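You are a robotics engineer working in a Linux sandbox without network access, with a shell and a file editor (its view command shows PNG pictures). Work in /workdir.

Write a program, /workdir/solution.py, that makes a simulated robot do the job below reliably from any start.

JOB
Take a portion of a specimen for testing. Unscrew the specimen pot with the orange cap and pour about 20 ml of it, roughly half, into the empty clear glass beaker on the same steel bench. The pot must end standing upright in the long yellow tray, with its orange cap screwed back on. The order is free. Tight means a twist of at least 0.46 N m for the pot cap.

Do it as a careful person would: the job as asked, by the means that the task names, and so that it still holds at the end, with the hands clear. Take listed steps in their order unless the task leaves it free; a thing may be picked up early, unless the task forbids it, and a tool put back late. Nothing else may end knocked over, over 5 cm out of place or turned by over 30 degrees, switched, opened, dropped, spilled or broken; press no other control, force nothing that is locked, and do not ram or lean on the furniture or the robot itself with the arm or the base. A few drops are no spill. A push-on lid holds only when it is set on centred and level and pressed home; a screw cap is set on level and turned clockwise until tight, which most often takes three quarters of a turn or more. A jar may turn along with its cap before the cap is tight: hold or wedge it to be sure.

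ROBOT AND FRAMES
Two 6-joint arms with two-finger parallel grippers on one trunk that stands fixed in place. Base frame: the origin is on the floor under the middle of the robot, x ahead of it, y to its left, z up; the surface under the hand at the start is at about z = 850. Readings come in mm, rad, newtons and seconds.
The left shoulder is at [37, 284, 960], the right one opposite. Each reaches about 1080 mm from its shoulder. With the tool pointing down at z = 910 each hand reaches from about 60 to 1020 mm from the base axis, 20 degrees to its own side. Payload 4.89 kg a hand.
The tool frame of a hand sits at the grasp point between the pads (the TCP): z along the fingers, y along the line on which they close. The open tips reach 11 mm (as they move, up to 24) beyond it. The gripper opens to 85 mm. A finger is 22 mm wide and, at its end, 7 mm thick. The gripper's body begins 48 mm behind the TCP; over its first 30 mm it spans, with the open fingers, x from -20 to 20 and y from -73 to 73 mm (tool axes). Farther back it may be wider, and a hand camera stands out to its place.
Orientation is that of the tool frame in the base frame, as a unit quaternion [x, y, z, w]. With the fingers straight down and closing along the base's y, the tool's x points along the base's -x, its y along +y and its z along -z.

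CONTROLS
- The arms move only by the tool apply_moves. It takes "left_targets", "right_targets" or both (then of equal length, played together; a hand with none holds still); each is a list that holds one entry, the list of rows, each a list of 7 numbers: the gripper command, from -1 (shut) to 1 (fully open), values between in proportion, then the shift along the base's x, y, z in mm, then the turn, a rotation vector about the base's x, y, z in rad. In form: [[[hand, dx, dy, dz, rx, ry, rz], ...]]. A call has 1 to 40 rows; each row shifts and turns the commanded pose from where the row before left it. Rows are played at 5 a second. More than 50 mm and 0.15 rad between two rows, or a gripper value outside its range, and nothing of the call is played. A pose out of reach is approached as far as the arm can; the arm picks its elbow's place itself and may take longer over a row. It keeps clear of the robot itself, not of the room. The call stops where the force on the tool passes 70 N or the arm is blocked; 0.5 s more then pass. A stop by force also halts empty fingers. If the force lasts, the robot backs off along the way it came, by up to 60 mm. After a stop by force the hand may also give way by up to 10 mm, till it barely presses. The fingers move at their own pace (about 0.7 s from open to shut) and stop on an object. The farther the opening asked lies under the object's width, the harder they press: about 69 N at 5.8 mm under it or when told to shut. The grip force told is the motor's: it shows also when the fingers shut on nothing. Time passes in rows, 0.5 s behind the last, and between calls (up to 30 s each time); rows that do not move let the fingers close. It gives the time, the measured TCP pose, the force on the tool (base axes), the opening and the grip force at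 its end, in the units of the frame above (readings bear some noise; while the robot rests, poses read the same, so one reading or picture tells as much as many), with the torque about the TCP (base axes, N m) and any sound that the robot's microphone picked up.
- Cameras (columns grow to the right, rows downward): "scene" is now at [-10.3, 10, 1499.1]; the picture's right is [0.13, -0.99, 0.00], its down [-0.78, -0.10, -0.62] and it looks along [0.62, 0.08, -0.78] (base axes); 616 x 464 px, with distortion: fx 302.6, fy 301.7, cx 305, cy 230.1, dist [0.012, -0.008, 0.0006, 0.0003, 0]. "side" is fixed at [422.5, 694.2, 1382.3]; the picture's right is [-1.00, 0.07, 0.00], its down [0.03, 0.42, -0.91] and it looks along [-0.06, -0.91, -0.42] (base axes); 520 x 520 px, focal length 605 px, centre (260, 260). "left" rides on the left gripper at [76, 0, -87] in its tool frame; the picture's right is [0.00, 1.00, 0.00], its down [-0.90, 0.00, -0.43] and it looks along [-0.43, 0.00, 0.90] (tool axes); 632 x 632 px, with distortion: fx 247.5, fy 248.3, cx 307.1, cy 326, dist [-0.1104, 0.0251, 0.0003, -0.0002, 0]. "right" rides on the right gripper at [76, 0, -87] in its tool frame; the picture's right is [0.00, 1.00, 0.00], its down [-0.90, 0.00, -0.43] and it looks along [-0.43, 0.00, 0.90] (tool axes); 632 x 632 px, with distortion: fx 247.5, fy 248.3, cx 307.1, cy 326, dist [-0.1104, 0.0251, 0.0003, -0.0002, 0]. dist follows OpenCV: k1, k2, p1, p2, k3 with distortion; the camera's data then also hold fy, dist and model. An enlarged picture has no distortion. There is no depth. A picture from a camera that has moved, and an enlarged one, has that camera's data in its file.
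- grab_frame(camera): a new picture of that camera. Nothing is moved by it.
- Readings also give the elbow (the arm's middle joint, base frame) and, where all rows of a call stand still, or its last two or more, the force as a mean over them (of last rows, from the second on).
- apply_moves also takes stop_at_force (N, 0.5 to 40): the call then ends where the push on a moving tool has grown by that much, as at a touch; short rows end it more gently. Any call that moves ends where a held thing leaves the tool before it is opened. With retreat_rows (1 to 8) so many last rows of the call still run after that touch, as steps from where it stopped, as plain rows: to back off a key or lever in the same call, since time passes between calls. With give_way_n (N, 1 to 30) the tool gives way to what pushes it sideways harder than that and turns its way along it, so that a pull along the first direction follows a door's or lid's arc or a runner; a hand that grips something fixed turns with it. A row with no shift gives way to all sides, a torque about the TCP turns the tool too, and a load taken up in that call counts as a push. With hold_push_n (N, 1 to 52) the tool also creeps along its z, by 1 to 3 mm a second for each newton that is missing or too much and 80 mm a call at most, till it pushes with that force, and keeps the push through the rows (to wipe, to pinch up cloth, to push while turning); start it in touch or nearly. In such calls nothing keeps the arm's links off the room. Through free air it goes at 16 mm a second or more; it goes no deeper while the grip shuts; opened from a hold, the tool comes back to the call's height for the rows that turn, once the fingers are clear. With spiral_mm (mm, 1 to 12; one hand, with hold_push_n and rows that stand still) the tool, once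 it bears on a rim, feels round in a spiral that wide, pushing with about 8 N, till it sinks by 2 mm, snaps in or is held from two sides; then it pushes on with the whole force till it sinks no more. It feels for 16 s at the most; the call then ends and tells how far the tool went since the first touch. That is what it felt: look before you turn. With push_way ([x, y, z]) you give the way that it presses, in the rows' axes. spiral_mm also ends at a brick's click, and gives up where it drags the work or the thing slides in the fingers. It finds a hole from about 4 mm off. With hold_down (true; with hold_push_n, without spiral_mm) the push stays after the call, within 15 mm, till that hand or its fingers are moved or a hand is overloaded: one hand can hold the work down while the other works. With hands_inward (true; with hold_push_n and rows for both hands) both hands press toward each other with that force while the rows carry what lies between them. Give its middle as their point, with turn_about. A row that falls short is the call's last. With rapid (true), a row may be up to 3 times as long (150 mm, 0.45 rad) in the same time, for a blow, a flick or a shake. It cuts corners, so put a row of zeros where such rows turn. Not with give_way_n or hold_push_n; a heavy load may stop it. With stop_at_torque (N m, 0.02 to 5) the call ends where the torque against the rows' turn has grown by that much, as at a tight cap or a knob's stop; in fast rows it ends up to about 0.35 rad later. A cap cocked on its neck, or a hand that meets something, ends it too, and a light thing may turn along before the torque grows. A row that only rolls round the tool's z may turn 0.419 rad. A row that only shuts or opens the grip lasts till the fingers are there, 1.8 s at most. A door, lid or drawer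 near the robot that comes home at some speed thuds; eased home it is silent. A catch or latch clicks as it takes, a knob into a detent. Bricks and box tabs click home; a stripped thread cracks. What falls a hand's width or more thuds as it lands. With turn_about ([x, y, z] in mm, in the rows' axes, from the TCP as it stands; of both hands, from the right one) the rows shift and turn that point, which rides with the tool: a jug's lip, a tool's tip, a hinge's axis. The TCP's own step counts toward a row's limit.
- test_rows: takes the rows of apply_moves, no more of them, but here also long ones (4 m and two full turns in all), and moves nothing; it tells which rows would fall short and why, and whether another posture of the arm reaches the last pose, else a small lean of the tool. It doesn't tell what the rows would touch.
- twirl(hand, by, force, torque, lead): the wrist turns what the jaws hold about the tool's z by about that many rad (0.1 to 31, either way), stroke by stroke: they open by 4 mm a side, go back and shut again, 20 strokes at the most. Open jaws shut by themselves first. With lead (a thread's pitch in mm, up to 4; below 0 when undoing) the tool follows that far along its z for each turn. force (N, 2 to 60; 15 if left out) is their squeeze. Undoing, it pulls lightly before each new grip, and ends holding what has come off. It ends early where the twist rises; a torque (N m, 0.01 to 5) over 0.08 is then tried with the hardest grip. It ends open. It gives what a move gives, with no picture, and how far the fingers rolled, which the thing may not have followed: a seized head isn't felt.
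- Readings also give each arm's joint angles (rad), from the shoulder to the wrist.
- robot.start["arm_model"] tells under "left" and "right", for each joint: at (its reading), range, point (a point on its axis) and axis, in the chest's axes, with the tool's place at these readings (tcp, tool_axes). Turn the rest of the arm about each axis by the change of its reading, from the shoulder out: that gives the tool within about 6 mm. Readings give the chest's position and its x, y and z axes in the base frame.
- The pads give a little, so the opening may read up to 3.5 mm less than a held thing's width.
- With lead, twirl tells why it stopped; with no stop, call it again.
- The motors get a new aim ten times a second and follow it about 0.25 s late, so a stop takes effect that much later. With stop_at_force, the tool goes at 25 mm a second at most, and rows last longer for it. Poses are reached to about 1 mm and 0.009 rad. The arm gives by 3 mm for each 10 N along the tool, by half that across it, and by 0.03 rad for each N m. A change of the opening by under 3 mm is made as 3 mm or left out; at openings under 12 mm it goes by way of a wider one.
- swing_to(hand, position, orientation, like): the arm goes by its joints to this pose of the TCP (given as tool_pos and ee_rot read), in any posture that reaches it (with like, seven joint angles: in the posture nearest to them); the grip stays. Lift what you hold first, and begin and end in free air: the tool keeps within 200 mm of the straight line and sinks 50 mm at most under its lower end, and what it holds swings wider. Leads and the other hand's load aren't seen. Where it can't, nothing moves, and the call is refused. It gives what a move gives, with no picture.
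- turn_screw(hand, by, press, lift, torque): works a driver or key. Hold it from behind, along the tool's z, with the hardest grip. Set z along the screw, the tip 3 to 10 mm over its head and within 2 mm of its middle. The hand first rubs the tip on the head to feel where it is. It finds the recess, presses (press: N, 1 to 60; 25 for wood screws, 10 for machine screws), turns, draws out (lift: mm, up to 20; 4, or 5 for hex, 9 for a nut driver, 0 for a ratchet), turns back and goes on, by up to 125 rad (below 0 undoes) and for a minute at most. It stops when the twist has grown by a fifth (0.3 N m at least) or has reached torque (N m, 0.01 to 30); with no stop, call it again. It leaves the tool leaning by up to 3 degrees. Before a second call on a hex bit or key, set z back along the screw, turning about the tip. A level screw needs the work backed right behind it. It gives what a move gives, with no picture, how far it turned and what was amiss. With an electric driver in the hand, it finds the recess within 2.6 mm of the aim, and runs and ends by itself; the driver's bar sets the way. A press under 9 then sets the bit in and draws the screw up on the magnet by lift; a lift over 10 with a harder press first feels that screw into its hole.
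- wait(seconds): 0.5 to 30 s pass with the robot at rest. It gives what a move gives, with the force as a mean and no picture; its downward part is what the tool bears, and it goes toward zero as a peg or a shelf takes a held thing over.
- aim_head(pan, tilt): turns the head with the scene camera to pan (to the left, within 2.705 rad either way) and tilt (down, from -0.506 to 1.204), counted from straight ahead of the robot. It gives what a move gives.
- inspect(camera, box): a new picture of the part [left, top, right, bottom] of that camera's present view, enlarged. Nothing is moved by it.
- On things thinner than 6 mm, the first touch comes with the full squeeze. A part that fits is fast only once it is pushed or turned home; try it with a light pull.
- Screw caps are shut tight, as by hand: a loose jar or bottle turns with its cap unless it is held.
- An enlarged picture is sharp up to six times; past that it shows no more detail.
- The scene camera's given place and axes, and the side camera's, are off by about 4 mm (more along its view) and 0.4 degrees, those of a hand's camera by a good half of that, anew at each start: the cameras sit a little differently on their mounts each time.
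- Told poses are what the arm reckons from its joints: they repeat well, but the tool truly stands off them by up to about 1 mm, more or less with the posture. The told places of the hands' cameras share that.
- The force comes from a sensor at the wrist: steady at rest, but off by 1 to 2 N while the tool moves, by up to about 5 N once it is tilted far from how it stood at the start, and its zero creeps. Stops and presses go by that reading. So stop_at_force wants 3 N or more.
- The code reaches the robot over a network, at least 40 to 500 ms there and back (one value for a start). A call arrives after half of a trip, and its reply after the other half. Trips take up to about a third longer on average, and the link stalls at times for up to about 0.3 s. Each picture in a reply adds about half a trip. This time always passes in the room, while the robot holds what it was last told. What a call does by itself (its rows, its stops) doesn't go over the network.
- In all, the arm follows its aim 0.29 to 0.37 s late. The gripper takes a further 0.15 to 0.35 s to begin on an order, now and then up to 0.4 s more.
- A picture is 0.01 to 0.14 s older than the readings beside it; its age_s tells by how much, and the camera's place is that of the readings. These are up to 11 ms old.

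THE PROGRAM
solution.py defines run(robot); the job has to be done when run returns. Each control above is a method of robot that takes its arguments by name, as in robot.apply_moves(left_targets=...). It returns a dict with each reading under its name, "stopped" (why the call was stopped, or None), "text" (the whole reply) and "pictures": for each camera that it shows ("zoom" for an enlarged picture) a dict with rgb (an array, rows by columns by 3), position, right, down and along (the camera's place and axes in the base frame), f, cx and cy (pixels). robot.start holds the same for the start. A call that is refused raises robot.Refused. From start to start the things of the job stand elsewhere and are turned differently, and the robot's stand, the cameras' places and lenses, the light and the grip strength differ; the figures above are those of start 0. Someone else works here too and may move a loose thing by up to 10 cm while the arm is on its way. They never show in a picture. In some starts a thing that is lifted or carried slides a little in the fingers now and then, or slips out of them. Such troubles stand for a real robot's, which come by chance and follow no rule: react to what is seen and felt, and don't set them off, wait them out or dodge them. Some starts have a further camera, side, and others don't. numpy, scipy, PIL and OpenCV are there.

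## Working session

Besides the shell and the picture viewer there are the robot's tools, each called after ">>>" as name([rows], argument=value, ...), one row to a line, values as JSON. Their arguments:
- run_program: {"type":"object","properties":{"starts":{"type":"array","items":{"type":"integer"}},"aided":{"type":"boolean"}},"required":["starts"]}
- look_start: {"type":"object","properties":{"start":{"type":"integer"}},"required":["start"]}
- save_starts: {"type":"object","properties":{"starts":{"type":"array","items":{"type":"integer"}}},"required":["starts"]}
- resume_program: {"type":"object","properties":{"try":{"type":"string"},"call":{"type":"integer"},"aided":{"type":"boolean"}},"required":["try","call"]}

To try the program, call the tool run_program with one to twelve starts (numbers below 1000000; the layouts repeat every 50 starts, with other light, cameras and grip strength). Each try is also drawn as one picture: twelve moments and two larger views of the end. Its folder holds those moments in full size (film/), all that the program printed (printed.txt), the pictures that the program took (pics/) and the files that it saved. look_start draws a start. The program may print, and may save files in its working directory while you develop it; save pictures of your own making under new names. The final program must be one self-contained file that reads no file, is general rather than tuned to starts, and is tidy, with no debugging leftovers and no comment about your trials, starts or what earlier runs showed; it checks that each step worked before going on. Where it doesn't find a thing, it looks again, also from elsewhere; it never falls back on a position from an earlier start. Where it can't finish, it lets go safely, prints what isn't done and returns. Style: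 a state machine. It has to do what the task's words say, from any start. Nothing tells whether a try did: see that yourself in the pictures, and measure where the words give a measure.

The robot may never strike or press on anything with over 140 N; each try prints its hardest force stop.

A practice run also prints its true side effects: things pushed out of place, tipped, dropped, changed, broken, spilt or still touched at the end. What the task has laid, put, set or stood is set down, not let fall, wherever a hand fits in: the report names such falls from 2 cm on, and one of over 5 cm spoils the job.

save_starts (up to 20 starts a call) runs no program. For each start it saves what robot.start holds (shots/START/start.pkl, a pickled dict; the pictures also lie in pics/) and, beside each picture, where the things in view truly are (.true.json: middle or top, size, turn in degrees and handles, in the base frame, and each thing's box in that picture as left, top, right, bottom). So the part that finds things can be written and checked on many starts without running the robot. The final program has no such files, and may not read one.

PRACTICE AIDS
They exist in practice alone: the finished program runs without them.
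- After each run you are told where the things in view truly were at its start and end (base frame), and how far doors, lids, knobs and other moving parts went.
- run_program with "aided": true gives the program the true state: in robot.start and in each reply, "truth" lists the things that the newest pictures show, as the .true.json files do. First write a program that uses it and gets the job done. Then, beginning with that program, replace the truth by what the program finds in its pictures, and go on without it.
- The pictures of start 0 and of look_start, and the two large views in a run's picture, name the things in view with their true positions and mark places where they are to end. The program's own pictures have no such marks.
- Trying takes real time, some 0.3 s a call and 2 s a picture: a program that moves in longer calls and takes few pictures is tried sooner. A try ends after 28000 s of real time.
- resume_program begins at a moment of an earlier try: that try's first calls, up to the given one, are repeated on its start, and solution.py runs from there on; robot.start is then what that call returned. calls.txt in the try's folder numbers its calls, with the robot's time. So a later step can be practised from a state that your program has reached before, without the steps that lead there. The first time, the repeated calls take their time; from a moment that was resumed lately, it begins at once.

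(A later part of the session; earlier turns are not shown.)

```bash
cd /workdir && for r in runs/016_start4 runs/016_start7; do grep -A8 " UNSCREW" $r/log.txt | tail -2 | cut -c1-190;  sed -n '/SEAT_CAP/,/ TIGHTEN/p' $r/log.txt | cut -c1-190; done
```

```text
  181 #138 p60 AIM H [ 389.7   -0.6 1140. ] y58 t0.0 C [ 389.5  118.9 1288.8] y141 t0.0  |spe[390, 0, 1175] y-50 t0 |pot[390, 119, 1288] y-65 t0
  185 #141 p62   track [ 0.1 -0.   0.1 -0.1 -0. ] 0.94  |spe[461, -16, 1100] y-75 t25 |pot[390, 119, 1288] y-65 t0
  203 #153 p70 SEAT_CAP H [ 449.1  -30.3 1069.5] y31 t24.9 C [ 389.5  118.9 1288.8] y141 t0.0  |spe[462, -23, 1101] y-76 t25 |pot[390, 119, 1288] y-65 t0
  207 #157 p72   track [ 0.2 -0.   0.2 -0.2  0.1] 0.99  |spe[391, 0, 1175] y-50 t0 |pot[390, 119, 1288] y-65 t0
  211 #161 p74   locate_cap -> [ 390.9   -0.1 1267.5] y129 t0.6  |spe[391, 0, 1175] y-50 t0 |pot[391, 0, 1267] y-77 t1
  213 #164 p76   locate_cap -> [ 391.3   -0.2 1232.3] y129 t0.5  |spe[391, 0, 1175] y-50 t0 |pot[391, 0, 1232] y-77 t0
  217 #166 p76   stop stopped in row 6 (left hand): the force on the tool changed by as much as was asked; the c []
  221 #167 p76   stop stopped in row 3 (left hand): it sank and bears again, or is held from two sides; the comm []
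  221 #167 p76 TIGHTEN H [ 390.8   -0.1 1140.2] y58 t0.0 C [ 391.1   -0.9 1206.1] y129 t0.7  |spe[391, 0, 1172] y-50 t0 |pot[391, 0, 1205] y-77 t0
  200 #138 p60 AIM H [ 391.1   -0.7 1140.3] y-58 t0.8 C [ 391.8 -122.7 1286. ] y-170 t0.0  |spe[390, -1, 1173] y-158 t0 |pot[392, -122, 1286] y161 t0
  205 #141 p62   track [-1.6  0.3  1.3 -4.7 -7.1] 0.91  |spe[467, -209, 1101] y-153 t21 |pot[392, -122, 1286] y161 t0
  238 #162 p76 SEAT_CAP H [ 455.1 -200.5 1069.3] y-47 t24.8 C [ 391.8 -122.7 1286. ] y-170 t0.0  |spe[463, -210, 1098] y-154 t25 |pot[392, -122, 1286] y161 t1
  242 #166 p78   track [ -5.1   0.4   2.5 -10.5  -6.8] 0.92  |spe[388, 1, 1173] y-166 t0 |pot[392, -122, 1286] y161 t1
  246 #170 p80   locate_cap -> [ 390.2    2.6 1268.6] y-156 t0.0  |spe[388, 1, 1173] y-166 t0 |pot[390, 2, 1269] y175 t1
  249 #173 p82   locate_cap -> [ 389.3    0.2 1233. ] y-157 t0.0  |spe[388, 1, 1173] y-166 t0 |pot[389, 0, 1233] y174 t1
  253 #175 p82   stop stopped in row 6 (right hand): the force on the tool changed by as much as was asked; the  []
  264 #176 p82   stop stopped in row 3 (right hand): it sank and bears again, or is held from two sides; the com []
  264 #176 p82 TIGHTEN H [ 389.7    0.6 1141.1] y-58 t0.7 C [ 388.4    0.3 1204. ] y-157 t0.0  |spe[388, 1, 1171] y-166 t1 |pot[389, 1, 1204] y175 t1
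```

```bash
cd /workdir && wc -l dev/main.py && cat dev/main.py | sed -n 1,420p
```

```text
1094 dev/main.py
"""Pours about 20 ml from the orange-capped pot into the beaker and stands the closed pot in the tray.

One hand, the capper, works from above: it carries the pot by its cap and turns the cap. The other,
the holder, comes from the side: it reads the liquid's level, holds the pot against the cap's twist
and pours. The amount is set by the tilt, at which the pot overflows down to what is to stay in it.
Lengths are in mm and angles in rad, in the base frame unless another is named.
"""
from collections import Counter

import cv2
import numpy as np
from scipy.optimize import least_squares, minimize
from scipy.spatial.transform import Rotation

PORTION = 20.0  # ml
TIGHT = 0.7  # N m; well over what counts as tight

# Sizes of the things. Heights on the pot count from its foot.
BENCH_Z = 850.0
POT_HEIGHT, POT_RADIUS, POT_FLOOR = 68.0, 17.6, 3.4
CAP_MIDDLE, CAP_RADIUS, CAP_HALF_HEIGHT = 64.5, 20.9, 6.5
THREAD_PITCH, THREAD_RISE = 3.0, 2.6
PRINT_LOW, PRINT_HIGH = 19.5, 47.5  # the label's printed part, clear of its edges
BEAKER_RIM_Z, BEAKER_RADIUS = BENCH_Z + 95.0, 35.5
TRAY_LENGTH, TRAY_WIDTH, TRAY_HEIGHT, TRAY_FLOOR = 228.0, 56.0, 42.0, 4.0

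UP = np.array([0.0, 0.0, 1.0])


# ---------------------------------------------------------------- geometry

def heading(yaw):
    """Level unit vectors for one or many yaw angles."""
    return np.stack([np.cos(yaw), np.sin(yaw), np.zeros_like(yaw)], -1)


def bearing(vector):
    return np.arctan2(vector[1], vector[0])


def level_distance(a, b):
    return np.linalg.norm(np.subtract(a, b)[:2])


def turn(vector):
    return Rotation.from_rotvec(vector).as_matrix()


def wrap(angle, period=2 * np.pi):
    return (angle + period / 2) % period - period / 2


class Pose:
    """A position and three axes, the columns of a rotation matrix."""

    def __init__(self, position, axes):
        self.position, self.axes = np.asarray(position, float), np.asarray(axes, float)

    def __mul__(self, other):
        return Pose(self.point(other.position), self.axes @ other.axes)

    def inverse(self):
        return Pose(-self.position @ self.axes, self.axes.T)

    def point(self, local):
        return self.position + np.asarray(local) @ self.axes.T

    def shifted(self, shift):
        return Pose(self.position + shift, self.axes)

    def turn_to(self, other):
        return Rotation.from_matrix(other.axes @ self.axes.T).as_rotvec()

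    @property
    def yaw(self):
        return bearing(self.axes[:, 0])


def standing(position, yaw=0.0, tilt=0.0):
    """The pose of an upright thing, or of one that is tipped toward its yaw."""
    return Pose(position, turn(yaw * UP) @ turn([0, tilt, 0]))


# ---------------------------------------------------------------- pictures

def camera_pose(picture):
    return Pose(picture["position"], np.transpose([picture["right"], picture["down"], picture["along"]]))


def photograph(robot, camera, point=None, reach=0.0):
    """A camera's picture: all of it, or enlarged to what lies within reach of a point."""
    picture = robot.grab_frame(camera=camera)["pictures"][camera]
    if point is None:
        return picture
    whole = View(picture)
    size = np.array(whole.rgb.shape[1::-1])
    half = np.clip(reach * whole.scale(point), 55, size.min() / 2)
    middle = np.clip(whole.project(point), half, size - half)
    box = [int(edge) for edge in (*(middle - half), *(middle + half))]
    return robot.inspect(camera=camera, box=box)["pictures"]["zoom"]


class View:
    """A picture with its camera's geometry."""

    def __init__(self, picture, pose=None):
        self.picture, self.pose = picture, pose or camera_pose(picture)
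        self.origin, self.axes = self.pose.position, self.pose.axes
        self.rgb = np.asarray(picture["rgb"], np.float32)
        self.focal = np.array([picture["f"], picture.get("fy") or picture["f"]], float)
        self.centre = np.array([picture["cx"], picture["cy"]], float)
        dist = picture.get("dist")
        self.dist = np.zeros(5) if dist is None else np.asarray(dist, float)

    def in_frame(self, frame):
        return View(self.picture, frame.inverse() * self.pose)

    def project(self, points):
        local = (np.asarray(points, float) - self.origin) @ self.axes
        flat = np.clip(local[..., :2] / np.maximum(local[..., 2:], 1e-3), -9, 9)
        x, y = flat[..., 0], flat[..., 1]
        k1, k2, p1, p2, k3 = self.dist
        r2 = x * x + y * y
        gain = 1 + r2 * (k1 + r2 * (k2 + r2 * k3))
        bent = np.stack([x * gain + 2 * p1 * x * y + p2 * (r2 + 2 * x * x),
                         y * gain + 2 * p2 * x * y + p1 * (r2 + 2 * y * y)], -1)
        return np.where(r2[..., None] < 4, bent, flat) * self.focal + self.centre

    def on_plane(self, pixels, height):
        """Where the rays through the pixels meet a level plane."""
        flat = ((np.asarray(pixels, float) - self.centre) / self.focal).reshape(-1, 1, 2)
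        flat = cv2.undistortPoints(flat, np.eye(3), self.dist).reshape(-1, 2)
        rays = np.c_[flat, np.ones(len(flat))] @ self.axes.T
        return self.origin + rays * (height - self.origin[2]) / np.minimum(rays[:, 2:], -1e-3)

    def sample(self, image, points, outside=None):
        """The image's values at a two-dimensional array of points in space."""
        return sample(image, self.project(points), outside)

    def scale(self, point):
        """Pixels per millimetre at a point."""
        return self.focal[0] / max((point - self.origin) @ self.axes[:, 2], 1.0)


def sample(image, pixels, outside=None):
    border = dict(borderMode=cv2.BORDER_REPLICATE) if outside is None else dict(borderValue=(outside,) * 3)
    return cv2.remap(image, pixels.astype(np.float32), None, cv2.INTER_LINEAR, **border)


def blur(image, sigma):
    return cv2.GaussianBlur(image, (0, 0), sigma)


def colour_mask(view, hues, saturation, value):
    hue, sat, val = cv2.split(cv2.cvtColor(blur(view.rgb, 0.7) / 255, cv2.COLOR_RGB2HSV))
    return ((hue > hues[0]) & (hue < hues[1]) & (sat > saturation) & (val > value)).astype(np.uint8)


# ---------------------------------------------------------------- seeing the cap

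CAP_RINGS = np.concatenate([radius * heading(np.radians(np.arange(0, 360, 2.0))) + height * UP for height, radius in
                            ((-CAP_HALF_HEIGHT, CAP_RADIUS), (5.0, CAP_RADIUS), (CAP_HALF_HEIGHT, 19.8))])


def find_cap(view, height):
    """Roughly the middle of the orange cap, known to be at that height; or None."""
    count, _, stats, middles = cv2.connectedComponentsWithStats(colour_mask(view, (9, 29), 0.45, 0.5))
    best, best_misfit = None, np.log(2.0)
    for blob in range(1, count):
        middle = view.on_plane(middles[blob], height)[0]
        area = stats[blob, cv2.CC_STAT_AREA]
        if area > 30 and level_distance(middle, 0) < 1000:
            outline = cv2.convexHull(view.project(middle + CAP_RINGS).astype(np.float32))
            misfit = abs(np.log(area / (cv2.contourArea(outline) + 1)))
            if misfit < best_misfit:
                best, best_misfit = middle, misfit
    return best


def outline_weights(pixels, count):
    """Points spread evenly round the pixels' convex hull, as blends of them, with outward normals."""
    corners = cv2.convexHull(pixels.astype(np.float32), returnPoints=False)[:, 0]
    sides = pixels[np.roll(corners, -1)] - pixels[corners]
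    lengths = np.linalg.norm(sides, axis=1) + 1e-9
    ends = np.cumsum(lengths)
    places = (np.arange(count) + 0.5) * ends[-1] / count
    side = np.searchsorted(ends, places)
    weights = np.zeros((count, len(pixels)))
    weights[np.arange(count), corners[side]] = (ends[side] - places) / lengths[side]
    weights[np.arange(count), np.roll(corners, -1)[side]] = 1 - weights.sum(1)
    normals = (sides / lengths[:, None])[side] @ [[0, -1], [1, 0]]
    return weights, normals * np.sign(np.sum(normals * (weights @ pixels - pixels.mean(0)), 1))[:, None]


def fit_cap(view, guess, may_lean=False):
    """Fits the cap's outline, from a guess. Gives its pose, or None if it isn't there."""
    redness = blur(view.rgb[..., 0] - view.rgb[..., 1], 1.2)
    scale = view.scale(guess.position)

    def pose(x):
        return Pose(guess.position + x[:3], guess.axes @ turn(np.r_[x[3:], 0] * may_lean / 30))

    def misfit(x):
        gaps = np.sum((weights @ view.project(pose(x).point(CAP_RINGS)) - edges) * normals, 1) / scale
        return np.r_[gaps[clear], 0.01 * x]

    change = np.zeros(5)
    for reach in (7.0, 4.0, 2.0, 1.0, 1.0):
        pixels = view.project(pose(change).point(CAP_RINGS))
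        weights, normals = outline_weights(pixels, 160)
        offsets = np.linspace(-reach, reach, 81) * scale
        profile = sample(redness, (weights @ pixels)[:, None] + offsets[:, None] * normals[:, None])
        fall = (profile[:, :-6] - profile[:, 6:]) * (profile[:, :-6] > 0.5 * np.median(profile[:, 0]))
        edges = weights @ pixels + offsets[3 + np.argmax(fall, 1), None] * normals
        clear = fall.max(1) > 0.3 * np.median(fall.max(1))
        change = least_squares(misfit, change, loss="cauchy", f_scale=reach / 8, max_nfev=15).x
    agreeing = np.sum(np.abs(misfit(change)[:-5]) < 0.4) / len(normals)
    colour = np.median(view.sample(redness, pose(change).point(0.7 * CAP_RINGS)[None]))
    return pose(change) if agreeing > 0.55 and colour > 45 else None


def locate_cap(view, guess, may_lean=False):
    """The pose of the cap, anywhere in a view from above; or None. A lean of under 2 degrees is left out."""
    cap = fit_cap(view, guess, may_lean)
    if cap is None:
        rough = find_cap(view, guess.position[2])
        cap = None if rough is None else fit_cap(view, Pose(rough, guess.axes), may_lean)
    if cap is not None and may_lean and np.linalg.norm(guess.turn_to(cap)) < np.radians(2):
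        cap = fit_cap(view, Pose(cap.position, guess.axes)) or cap
    return cap


# ---------------------------------------------------------------- seeing the pot in the holder

class LabelTracker:
    """Follows the pot in the fingers by the print on its label. Works in the tool's frame."""

    def __init__(self, view, pot):
        """The pot's frame has its origin in the foot, z up its length and x away from the label."""
        self.middle = pot * standing(UP * POT_HEIGHT / 2)
        self.state = np.zeros(5)  # shift along x, y, z, then lean about y and spin about z in degrees
        self.prints = {step: self._unroll(self._grey(view, step), view, self.state, step) for step in (0.6, 0.25)}

    def _pose(self, state):
        return self.middle * standing(state[:3], tilt=np.radians(state[3])) * standing(-UP * POT_HEIGHT / 2)

    def _grey(self, view, step):
        return blur(np.log(view.rgb.mean(2) + 15), 0.8 * step * view.scale(self.middle.position))

    def _unroll(self, grey, view, state, step, margin=0):
        along = np.arange(-margin, int(26 / step) + margin) * step - 13
        heights = np.arange(-margin, int((PRINT_HIGH - PRINT_LOW) / step) + margin) * step + PRINT_LOW
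        around = -POT_RADIUS * heading(along / POT_RADIUS + np.radians(state[4]))
        texture = view.sample(grey, self._pose(state).point(around + heights[:, None, None] * UP))
        return texture - blur(texture, 2.5 / step)

    def _search(self, view, step=0.6, margin=12):
        grey = self._grey(view, step)
        guesses = []
        for shift in np.arange(-8, 8.1, 4):
            for lean in np.arange(-10, 10.1, 5):
                state = self.state + [shift, 0, 0, lean, 0]
                wide = self._unroll(grey, view, state, step, margin)
                _, score, _, at = cv2.minMaxLoc(cv2.matchTemplate(wide, self.prints[step], cv2.TM_CCOEFF_NORMED))
                across, up = (np.array(at) - margin) * step
                guesses.append((score, state + [0, 0, up, 0, np.degrees(across / POT_RADIUS)]))
        return max(guesses, key=lambda guess: guess[0])[1]

    def _refine(self, view, state, step):
        grey = self._grey(view, step)
        wanted = self.prints[step] / np.linalg.norm(self.prints[step])

        def misfit(x):
            seen = self._unroll(grey, view, x, step)
            return (seen / (np.linalg.norm(seen) + 1e-6) - wanted).ravel()

        for _ in range(8):
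            slopes = np.stack([(misfit(state + d) - misfit(state - d)) / 0.2 for d in np.eye(5) * 0.1], 1)
            state = state - np.clip(np.linalg.lstsq(slopes, misfit(state), rcond=None)[0], -2, 2)
        return state, 1 - np.sum(misfit(state) ** 2) / 2

    def locate(self, view):
        """The pot's pose, or None if its print isn't recognised."""
        state = self._search(view)
        for step in self.prints:
            state, likeness = self._refine(view, state, step)
        if likeness < 0.65:
            return None
        self.state = state
        return self._pose(state)


# ---------------------------------------------------------------- seeing and reckoning the liquid

def near_wall(view, image, foot, radius, spread, heights):
    """The side of an upright cylinder that faces the camera, unrolled, and its columns' bearings."""
    bearings = bearing(view.origin - foot) + np.radians(np.arange(-spread, spread + 1, 2.0))
    return view.sample(image, foot + radius * heading(bearings) + heights[:, None, None] * UP), bearings


def steepest_fall(columns, heights, span):
    """Where the columns with the clearest fall (over 2 * span samples) have it, and its size."""
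    falls = cv2.blur(columns[:-2 * span] - columns[2 * span:], (3, span))
    clearest = np.argsort(falls.max(0))[-12:]
    return np.median(heights[span + np.argmax(falls[:, clearest], 0)]), np.median(falls.max(0)[clearest])


def label_bearing(looks, foot):
    """The label's bearing in the pot's own frame, from (view, the pot's yaw) of opposite sides; or None."""
    blues, bearings = [], []
    for view, yaw in looks:
        wall, seen = near_wall(view, view.rgb[..., 2], foot, POT_RADIUS, 58, np.arange(16, 23, 0.25))
        blues.append(np.log(np.percentile(wall, 80, axis=0) + 10))
        bearings.append(seen - yaw)
    blues, bearings = np.concatenate(blues), np.concatenate(bearings)
    dark, light = np.percentile(blues, [15, 88])
    if light - dark < 0.4:
        return None
    paper = np.where(blues > (dark + light) / 2, 1, -1)
    candidates = np.radians(np.arange(0, 360, 2.0))
    scores = np.where(np.abs(wrap(bearings - candidates[:, None])) < np.radians(70), 1, -1) @ paper
    return bearing(heading(candidates[scores == scores.max()]).sum(0))


def liquid_level(view, foot, label):
    """The liquid's height in the upright, capped pot whose label has that bearing; or None."""
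    edge = CAP_MIDDLE - CAP_HALF_HEIGHT
    heights = np.arange(edge - 6, edge + 6, 0.1)
    wall, _ = near_wall(view, view.rgb[..., 1] - view.rgb[..., 0], foot, CAP_RADIUS, 64, heights)
    seen_edge, contrast = steepest_fall(wall, heights, 5)
    if contrast < 25:
        return None
    foot = foot + (seen_edge - edge) * UP
    heights = np.arange(8, edge - 0.5, 0.1)
    wall, bearings = near_wall(view, np.log(view.rgb + 10), foot, POT_RADIUS - 1, 50, heights)
    red, _, blue = cv2.split(wall[:, np.sort(np.argsort(np.cos(bearings - label))[:18])])
    level, contrast = steepest_fall(0.5 * red - 1.5 * blue, heights, 7)
    if contrast < 0.3 or np.median((red - blue)[heights < level]) < np.min(np.median(red - blue, 1)) + 0.05:
        return None
    eye, distance = view.origin[2] - foot[2], level_distance(view.origin, foot)
    if level < eye:  # Seen from above, the liquid's outline is its far edge.
        level = eye + (level - eye) * (distance + POT_RADIUS - 3) / (distance - POT_RADIUS + 3)
    return float(level)


POT_SLICES = np.arange(POT_FLOOR + 0.05, POT_HEIGHT, 0.1)
POT_BORE = np.where(POT_SLICES < 58, 15.85 + 0.021 * (POT_SLICES - POT_FLOOR), 16.4)
POT_VOLUMES = np.cumsum(np.pi * POT_BORE ** 2) * 1e-4  # ml up to each slice
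LIP_HEAD = 1.3  # The flow ends with the liquid this far above the lip.


def tilt_for(volume):
    """The tilt at which the open pot keeps just that many millilitres."""
    tilts = np.radians(np.arange(88, 20, -0.25))[:, None]
    shore = POT_BORE[-1] - ((POT_HEIGHT - POT_SLICES) * np.cos(tilts) + LIP_HEAD) / np.sin(tilts)
    chord = np.clip(shore / POT_BORE, -1, 1)
    kept = np.sum(POT_BORE ** 2 * (np.arccos(chord) - chord * np.sqrt(1 - chord ** 2)), 1) * 1e-4
    return float(np.interp(volume, kept, tilts[:, 0]))


# ---------------------------------------------------------------- seeing the beaker and the tray

def match_beaker(view, around, spread):
    """The best match for the beaker's dark rim within spread (x, y) of a place: its middle and a score."""
    wide = max(spread) > 60
    step = 1.0 if wide else 0.5
    margin = int((BEAKER_RADIUS + 14) / step)
    xs, ys = (a + step * np.arange(-margin - int(b / step), margin + int(b / step)) for a, b in zip(around, spread))
    plane = np.stack(np.broadcast_arrays(xs, ys[:, None], BEAKER_RIM_Z), -1)
    scale = view.focal[0] / np.linalg.norm(plane.mean((0, 1)) - view.origin)
    shades = view.sample(blur(np.log(view.rgb + 10), max(0.5, 0.5 * scale)), plane, outside=0.0)
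    grey = shades.mean(2)

    def shifted(image, offset):
        dx, dy = np.round(offset[:2] / step).astype(int) + margin
        return image[dy:dy + len(ys) - 2 * margin, dx:dx + len(xs) - 2 * margin]

    spokes = heading(np.linspace(0, 2 * np.pi, 60, endpoint=False))
    score = filling = 0.0
    for spoke in spokes:
        rim, beside = (np.minimum(shifted(grey, (BEAKER_RADIUS - gap) * spoke),
                                  shifted(grey, (BEAKER_RADIUS + gap) * spoke)) for gap in (0.6, 4))
        score = score + np.clip((beside - rim - 0.02) / 0.12, 0, 1) / len(spokes)
        inside, outside = (shifted(shades, (BEAKER_RADIUS + gap) * spoke) for gap in (-10, 12))
        filling = filling + np.clip(inside - outside, -0.4, 0.4) / len(spokes)
    if wide:  # The bench shows through the beaker, while a round dish differs from what lies around it.
        score = score - 1.5 * np.maximum(np.abs(filling).max(2) - 0.08, 0)
    _, best, _, (ix, iy) = cv2.minMaxLoc(blur(score, 0.6 / step))
    return plane[iy + margin, ix + margin], best


def find_beaker(look):
    """The middle of the beaker's rim, anywhere on the bench; or None."""
    tiles = [np.array([450.0, y, BEAKER_RIM_Z]) for y in (-300, 0, 300)]
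    rim, score = max((match_beaker(look(tile, 280), tile, (240, 170)) for tile in tiles), key=lambda match: match[1])
    return rim if score > 0.45 else None


TRAY_EDGES = np.array([[x * TRAY_LENGTH, y * TRAY_WIDTH, z * TRAY_HEIGHT - TRAY_FLOOR]
                       for x in np.linspace(-0.5, 0.5, 9) for y in (-0.5, 0.5) for z in (0, 1)])


def find_tray(view):
    """Fits a long box to the yellow areas. Gives the pose of its floor, x along it; or None."""
    mask = cv2.morphologyEx(colour_mask(view, (31, 56), 0.42, 0.1), cv2.MORPH_CLOSE, np.ones((3, 3), np.uint8))
    _, labels, stats, _ = cv2.connectedComponentsWithStats(mask)

    def pose(x):
        return standing([x[0], x[1], BENCH_Z + TRAY_FLOOR], x[2] / 100)

    def mismatch(x, blob):
        outline = cv2.convexHull(view.project(pose(x).point(TRAY_EDGES)).astype(np.float32))
        drawn = np.zeros(mask.shape, np.uint8)
        cv2.fillConvexPoly(drawn, np.clip(outline * 16, -1e6, 1e6).astype(np.int32), 255, cv2.LINE_AA, 4)
        return 1 - drawn[mask > 0].sum() / (drawn.sum() + np.sum(255 - drawn[blob]) + 1e-6)

    best, least = None, 0.38
    for label in 1 + np.argsort(-stats[1:, cv2.CC_STAT_AREA])[:4]:
        spots = view.on_plane(np.argwhere(labels == label)[:, ::-1], BENCH_Z + 0.7 * TRAY_HEIGHT)[:, :2]
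        if len(spots) > 150 and np.linalg.norm(spots.mean(0)) < 1200:
```

```bash
cd /workdir && cat dev/shim.py && cat dev/ed.py
```

```text
# ======== dev shim ========
import builtins, traceback, functools
LOG = open('log.txt', 'w')
np.set_printoptions(precision=1, suppress=True, linewidth=200)
class D: p = 0; t = 0; truth = None; n = 0; job = None; seen = {}
def log(*a): builtins.print('%5.0f #%d p%d' % (D.t, D.n, D.p), *a, file=LOG, flush=True)
def fmt(o):
    if isinstance(o, Pose): return '%s y%.0f t%.1f' % (o.position, np.degrees(o.yaw), np.degrees(np.arccos(min(1, o.axes[2, 2]))))
    if isinstance(o, tuple): return ' '.join(fmt(x) for x in o)
    if isinstance(o, (float, np.floating)): return '%.2f' % o
    return getattr(o, '__name__', None) or str(o)
def tru():
    s = ''
    for t in D.truth or []:
        if t['name'] in ('specimen pot', 'pot cap') and (t['centre'][1] < 200 or t['centre'][2] > 940):
            s += ' |%s%s y%d t%d' % (t['name'][:3], [int(v) for v in t['centre']], t['yaw'], t['tilt'])
    return s
class Proxy:
    def __init__(s, r): s.r = r; s.start = r.start; s.Refused = r.Refused
    def __getattr__(s, name):
        def f(**k):
            o = getattr(s.r, name)(**k); D.n += 1
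            D.t = o.get('time', D.t); D.p += len(o.get('pictures') or {})
            if 'truth' in o:
                D.truth = o['truth']
                for t in o['truth']:
                    if t['name'] in ('lab beaker', 'drip tray'):
                        c = np.array(t.get('centre', t.get('top')))
                        if np.linalg.norm(D.seen.get(t['name'], c + 9) - c) > 3: log('  TRUE', t['name'], c, t['yaw']); D.seen[t['name']] = c
            ex = [l for l in o['text'].split('\n') if 'sound' in l or 'hear' in l]
            if o['stopped'] or ex: log('  stop', (o['stopped'] or '')[:90], ex)
            return o
        return f
def traced(f, extra=None):
    @functools.wraps(f)
    def g(*a, **k):
        o = f(*a, **k); log(' ', f.__name__, '->', fmt(o), extra(*a) if extra else ''); return o
    return g
for _n in ('match_beaker', 'find_tray', 'label_bearing', 'liquid_level', 'locate_cap'):
    globals()[_n] = traced(globals()[_n], (lambda *a: tru()) if _n == 'locate_cap' else None)
_fit = fit_cap
def fit_cap(*a, **k):
    o = _fit(*a, **k)
    if o is None: log('  fit_cap None')
    return o
_ref = LabelTracker._refine
def _refine(s, v, st, step):
    o = _ref(s, v, st, step)
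    if step < 0.5: log('  track', o[0], '%.2f' % o[1], tru())
    return o
LabelTracker._refine = _refine
Arm.grasp = traced(Arm.grasp, lambda s, r: '%s %.1f' % (s.side, s.opening))
Arm.spin = traced(Arm.spin, lambda s, *a: 'roll %.2f twist %.2f z %.1f' % (s.roll, s.twist, s.pose.position[2]))
def _st(j): return 'H %s C %s %s' % (fmt(j.holder.pose), fmt(j.capper.pose), tru())
for _n in 'survey calibrate pick gauge hand_over unscrew aim pour seat_cap tighten take_back place verify finish recover lay_cap_aside take_open_pot put_back'.split():
    def _w(f):
        @functools.wraps(f)
        def g(j):
            log(f.__name__.upper(), _st(j))
            if f.__name__ == 'pick': log('  mounts', *[a.mount.position - a.told_mount.position for a in j.arms])
            inject(j, f.__name__)
            return f(j)
        return g
    setattr(Job, _n, _w(getattr(Job, _n)))
for _n in ('sight_cap',): setattr(Job, _n, traced(getattr(Job, _n), lambda j, a: j.cap))
def inject(j, state): pass
def print(*a): log('PRINT', *a); builtins.print(*a)
def run(robot):
    try: Job(Proxy(robot)).run()
    except Exception: log(traceback.format_exc()); raise
    log('END')
s=open('dev/main.py').read()
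def rep(a,b,n=1):
    global s
    assert s.count(a)==n,(a,s.count(a)); s=s.replace(a,b)
def save():
    open('dev/main.py','w').write(s); open('solution.py','w').write(s+open('dev/shim.py').read())
    compile(s,'main','exec')
```

```bash
cd /workdir && sed -n 420,760p dev/main.py
```

```text
        if len(spots) > 150 and np.linalg.norm(spots.mean(0)) < 1200:
            start = np.r_[spots.mean(0), 100 * bearing(np.linalg.eigh(np.cov(spots.T))[1][:, 1])]
            fit = minimize(mismatch, start, (labels == label,), "Nelder-Mead",
                           options=dict(initial_simplex=np.r_[[start], start + 10 * np.eye(3)], xatol=0.2, fatol=1e-3))
            if fit.fun < least:
                best, least = pose(fit.x), fit.fun
    return best


# ---------------------------------------------------------------- the arms

CAP_IN_HAND = Pose([0, 0, 10.5], np.diag([-1, 1, -1]))  # fingers down; the camera is behind the cap's yaw
POT_IN_HAND = Pose([29.5, 0, 0], [[0, 0, -1], [0, 1, 0], [1, 0, 0]])  # fingers level; the camera is below
FINGER_CORNER = (11.0, 0.0, 23.0)  # the lowest point of the holder's fingers while it pours, in its tool frame
OPEN, AROUND_CAP, OFF_CAP, SHUT = 1.0, 0.55, 0.25, -1.0
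ROLL_LIMIT = 2.9
STILL = np.zeros(6)


class Trouble(Exception):
    """The job can't go on as planned."""


class Slipped(Exception):
    """What a hand held has left its fingers."""


def steps(shift, turning, stride, swing):
    """Equal rows, none over stride and swing, that add up to a shift and a turn."""
    count = int(np.ceil(max(np.linalg.norm(shift) / stride, np.linalg.norm(turning) / swing, 1)))
    return [np.r_[shift, turning] / count] * count


class Arm:
    """A hand with its camera. It is steered by its load: the frame of what it holds or is about to take."""

    def __init__(self, robot, side):
        self.robot, self.side = robot, side
        self.sign = 1 if side == "left" else -1
        self.grip, self.holding, self.load = OPEN, False, CAP_IN_HAND
        self._read(robot.start)
        self.mount = self.told_mount = self.tool.inverse() * camera_pose(robot.start["pictures"][side])
        model = robot.start["arm_model"][side]
        self.shoulder = np.add(robot.start["chest position"], model["point"][0])
        self.offset = abs(np.subtract(model["tcp"], model["point"][0]) @ model["axis"][1])

    def _read(self, reply):
        side = self.side
        self.tool = Pose(reply[side + "_tool_pos"], Rotation.from_quat(reply[side + "_ee_rot"]).as_matrix())
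        self.opening = reply[side + "_opening"]
        self.twist = reply[side + "_torque"][2]
        self.roll = self.sign * reply[side + "_joint angles"][-1]

    @property
    def pose(self):
        """Where the load is."""
        return self.tool * self.load

    def plane_yaw(self, position):
        """The yaw of the plane in which the arm reaches a position. The wrist's roll counts from it."""
        slant = np.arcsin(min(self.offset / level_distance(position, self.shoulder), 1.0))
        return bearing(position - self.shoulder) + self.sign * slant

    def look(self, point=None, reach=0.0):
        picture = photograph(self.robot, self.side, point, reach)
        self.tool = camera_pose(picture) * self.told_mount.inverse()
        return View(picture, self.tool * self.mount)

    def play(self, rows, **options):
        """Plays rows of shifts and turns. Tells whether they ran to their end or a wanted touch ended them."""
        for first in range(0, len(rows), 40):
            targets = [[self.grip, *row.tolist()] for row in rows[first:first + 40]]
            reply = self.robot.apply_moves(**{self.side + "_targets": [targets]}, **options)
            self._read(reply)
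            if self.holding and self.opening < 25:
                self.holding = False
                raise Slipped
            if reply["stopped"]:
                if options.keys() & {"stop_at_force", "stop_at_torque", "spiral_mm"}:
                    return False
                raise Trouble(reply["stopped"])
        return True

    def rows_between(self, start, goal, stride, swing):
        start, goal = start * self.load.inverse(), goal * self.load.inverse()
        return steps(goal.position - start.position, start.turn_to(goal), stride, swing)

    def move(self, goal, stride=None, **options):
        """Takes the load straight to a pose, more gently if something is held."""
        pace, swing = (20.0, 0.06) if self.holding else (40.0, 0.14)
        arrived = self.play(self.rows_between(self.pose, goal, stride or pace, swing), **options)
        if arrived and not options and np.linalg.norm(self.pose.position - goal.position) > 15:
            raise Trouble(f"the {self.side} hand can't reach {np.round(goal.position)}")
        return arrived

    def rise(self, height, **options):
        return self.move(self.pose.shifted(height * UP), **options)

    def hover(self, position, yaw=None):
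        """Takes the load there with the fingers down, turning the way that the wrist allows. No yaw: same roll."""
        plane = self.plane_yaw(position)
        roll = np.clip(self.roll if yaw is None else wrap(yaw - plane), -ROLL_LIMIT, ROLL_LIMIT)
        spin = plane + roll - self.plane_yaw(self.pose.position) - self.roll
        self.play(steps(position - self.pose.position, spin * UP, 25.0 if self.holding else 40.0, 0.14))
        self.move(standing(position, plane + roll))

    def spin(self, angle, lead=0.0, swing=0.148, **options):
        """Turns the load about the upright, anticlockwise, rising by lead for each turn."""
        rows = steps(UP * lead * angle / (2 * np.pi), UP * angle, 10.0, swing)
        return self.play(rows, turn_about=(self.pose.position - self.tool.position).tolist(), **options)

    def grasp(self, radius):
        """Shuts the fingers. Tells whether they hold something of about that radius."""
        self.grip = SHUT
        self.play([STILL])
        self.holding = abs(self.opening - 2 * radius) < 5
        return self.holding

    def release(self, grip, load=CAP_IN_HAND):
        self.grip, self.holding, self.load = grip, False, load
        self.play([STILL])

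    def park(self):
        """Goes up and aside with the fingers down, out of the way of the head's camera and the other hand."""
        self.rise(max(1150 - self.pose.position[2], 0))
        self.hover(np.array([380.0, self.sign * 380.0, 1220.0]), 0.0)


# ---------------------------------------------------------------- the job

STATION = np.array([390.0, 0.0, 1140.0])  # the pot's foot while both hands work on it, well above the bench
STANDOFF = 80.0  # how far short of the station the empty holder waits
HEAD_POSES = ((0.0, 0.9), (0.45, 0.85), (-0.45, 0.85), (0.0, 1.15))
LIP = np.array([17.0, 0.0, POT_HEIGHT])  # in the pot's frame
LIP_BEYOND, RIM_CLEARANCE = 6.0, 7.0  # past the beaker's middle; over its rim
MOST_VISITS = 8


class Job:
    """The state machine. Each state is a method that does one step, checks it and returns the next state."""

    def __init__(self, robot):
        self.robot = robot
        self.arms = Arm(robot, "left"), Arm(robot, "right")
        self.holder, self.capper = self.arms
        self.uncalibrated = list(self.arms)
        self.cap = self.home = self.beaker = self.tray = None
        self.label = None  # its bearing in the cap's frame, while the capper carries the pot
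        self.tracker = self.rest_twist = None
        self.filling = self.volume = None  # ml in the pot at first, and when last read
        self.pours, self.screwed = 0, 0.0
        self.wants_pour, self.cap_off, self.tight, self.in_tray = True, False, True, False
        self.ways_out = []

    def run(self):
        state, visits = self.survey, Counter()
        while state is not None:
            visits[state] += 1
            try:
                if visits[state] > MOST_VISITS:
                    raise Trouble(f"the step '{state.__name__}' keeps failing")
                state = state()
            except Slipped:
                state = self.recover
            except (Trouble, self.robot.Refused) as trouble:
                print("Trouble:", trouble)
                state = self.way_out()
        self.report()

    # ------------------------------------------------------------ states

    def survey(self):
        """Finds the things, and gives the pouring to the hand that has room behind the beaker."""
        for arm in self.arms:
            arm.park()
        self.search_cap()
        self.tray = self.search("tray", lambda look: find_tray(look()), self.capper)
        self.beaker = self.search("beaker", find_beaker, self.capper)
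        self.holder, self.capper = self.arms if self.beaker[1] < -20 else self.arms[::-1]
        self.uncalibrated = [self.holder, self.capper]
        return self.calibrate

    def calibrate(self):
        """Finds where a hand's camera truly sits, by looking at the cap with the wrist rolled three ways."""
        arm = self.uncalibrated[0]
        self.sight_cap(arm)
        equations, seen = [], []
        for roll in (2.0, 0.0, -2.0):
            arm.hover(self.cap + 65 * UP, arm.plane_yaw(self.cap) + roll)
            cap = locate_cap(arm.look(self.cap, 50), standing(self.cap))
            if cap is None:
                return self.calibrate
            equations.append(np.c_[np.eye(3)[:, :2], arm.tool.axes])
            seen.append(cap.position - (BENCH_Z + CAP_MIDDLE) * UP)
        equations, seen = np.concatenate(equations), np.concatenate(seen)
        solution = np.linalg.lstsq(equations, seen, rcond=None)[0]
        if np.abs(equations @ solution - seen).max() > 1.5:  # The pot was moved meanwhile.
            return self.calibrate
        arm.mount = arm.mount.shifted(-solution[2:])
        self.uncalibrated.remove(arm)
        if not self.uncalibrated:
            return self.pick
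        arm.park()
        return self.calibrate

    def pick(self):
        """Takes the closed pot by its cap, looking again on the way down."""
        capper = self.capper
        self.sight_cap(capper)
        yaw = self.clear_yaw(self.cap)
        capper.release(AROUND_CAP)
        capper.hover(self.cap + 65 * UP, yaw)
        for height, feel in ((25, {}), (0, dict(stride=10, stop_at_force=8))):
            arrived = capper.move(standing(self.cap + height * UP, capper.pose.yaw), **feel)
            cap = fit_cap(capper.look(self.cap, 40), standing(self.cap))
            if not arrived or cap is None or level_distance(cap.position, self.cap) > 5:
                capper.rise(90)
                return self.pick
            self.cap = cap.position
        capper.move(standing(self.cap, capper.pose.yaw))
        if not capper.grasp(CAP_RADIUS):
            return self.recover
        self.label, self.in_tray = None, False
        if self.home is None:
            self.home = self.cap - CAP_MIDDLE * UP
        capper.rise(30)
        capper.rise(210)
        return self.gauge if self.wants_pour else self.place

    def gauge(self):
        """Holds the closed pot before the holder's camera and reads how much is in it."""
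        self.present(self.capper.pose.yaw)
        if self.holder.load is CAP_IN_HAND:
            self.holder.release(OPEN, POT_IN_HAND)
            self.holder.move(self.aside_pose())
        if self.label is None:
            self.label = self.find_label()
        volume = self.read_volume()
        if self.pours == 0:
            self.filling = self.volume = volume or 2 * PORTION  # The portion is roughly half.
        else:
            self.volume = volume
            self.wants_pour = volume is not None and self.filling - volume < PORTION - 3
        return self.hand_over if self.wants_pour else self.place

    def hand_over(self):
        """The holder takes hold of the pot, with the label toward its camera."""
        holder = self.holder
        self.present(self.side_yaw + np.pi - 0.25 - self.label)  # The pot will roll a little as the cap gives.
        holder.move(standing(STATION - STANDOFF * heading(self.side_yaw), self.side_yaw))
        holder.move(standing(STATION, self.side_yaw), stride=20)
        if holder.grasp(POT_RADIUS):
            self.tracker = None
            return self.unscrew
        self.withdraw_holder()
        return self.gauge

    def unscrew(self):
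        """One stroke of the wrist. If the cap then lifts off, notes how the pot sits in the holder."""
        holder, capper = self.holder, self.capper
        self.regrip(-ROLL_LIMIT)
        self.tight = False
        capper.spin(0.4, swing=0.08)
        capper.spin(ROLL_LIMIT - capper.roll, lead=THREAD_PITCH)
        self.see_held_cap()
        holder.look()  # This reads its pose afresh, which the capper has bent a little.
        holder.load = holder.tool.inverse() * standing([*capper.pose.position[:2], STATION[2]], self.side_yaw)
        if not self.pull_cap():
            return self.unscrew
        capper.rise(40)
        capper.hover(capper.pose.position + [0, capper.sign * 120, 20])
        self.tracker = LabelTracker(self.label_view(), holder.load)
        return self.aim if self.wants_pour else self.seat_cap

    def aim(self):
        """Carries the open pot over the beaker and makes sure where that stands."""
        holder = self.holder
        holder.move(self.approach_pose())
        self.see_held_pot()
        if self.see_beaker(30):
            return self.pour
        holder.move(standing(STATION, self.side_yaw))
        self.capper.park()
        holder.move(self.aside_pose())
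        self.beaker = self.search("beaker", find_beaker)
        holder.move(standing(STATION, self.side_yaw))
        return self.aim

    def pour(self):
        """Tips the pot briskly about its lip, so that the stream leaves it cleanly, and lets it run down."""
        holder = self.holder
        ready, full = self.ready_tilt, tilt_for(self.filling - PORTION - 1.5 * self.pours)
        holder.move(self.pouring_pose(ready, 30))
        self.see_held_pot()
        if not self.see_beaker(8):
            holder.move(self.approach_pose())
            return self.aim
        holder.move(self.pouring_pose(ready), stride=10)
        holder.play(self.arc(ready, full, 0.045) + [STILL] * 10 + self.arc(full, ready, 0.14) + [STILL] * 4)
        before = holder.load
        self.see_held_pot()
        if np.linalg.norm(before.turn_to(holder.load)) > np.radians(1.5):  # It slid, so it fell short of its tilt.
            return self.pour
        self.pours, self.wants_pour, self.volume = self.pours + 1, False, None
        holder.move(self.approach_pose())
        return self.seat_cap

    def seat_cap(self):
        """Sets the cap on the pot's neck, feeling for it if it lands on the rim."""
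        holder, capper = self.holder, self.capper
        self.level_holder()
        seat = holder.pose.point((CAP_MIDDLE + THREAD_RISE) * UP)
        yaw = capper.plane_yaw(seat) + ROLL_LIMIT
        capper.hover(seat + 60 * UP, yaw)
        for height in (25, 12):
            self.see_held_cap()
            capper.move(standing(seat + height * UP, yaw))
        self.rest_twist, self.screwed = capper.twist, 0.0
        capper.rise(-18, stride=2, stop_at_force=4)
        if capper.pose.position[2] > seat[2] + 2:
            capper.play([STILL] * 3, hold_push_n=8, spiral_mm=4)
        if capper.pose.position[2] > seat[2] + 2:
            capper.rise(25)
            return self.seat_cap
        return self.tighten

    def tighten(self):
        """One stroke clockwise till the twist rises, then small steps till the cap is tight."""
        capper = self.capper
        start = capper.roll
        ran_free = capper.spin(-ROLL_LIMIT - start, hold_push_n=4, stop_at_torque=0.25)
        self.cap_off, self.screwed = False, self.screwed + start - capper.roll
        if not ran_free and self.screwed < 3.0:  # Too early for tight: it is cocked.
            capper.spin(start - capper.roll)
            return self.seat_cap if self.pull_cap() else self.unscrew
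        while capper.roll > -ROLL_LIMIT + 0.05 and capper.spin(-0.05) and not self.tight:
            self.tight = capper.twist - self.rest_twist > TIGHT
            if self.tight:
                return self.take_back
        if self.pull_cap():
            return self.seat_cap
```

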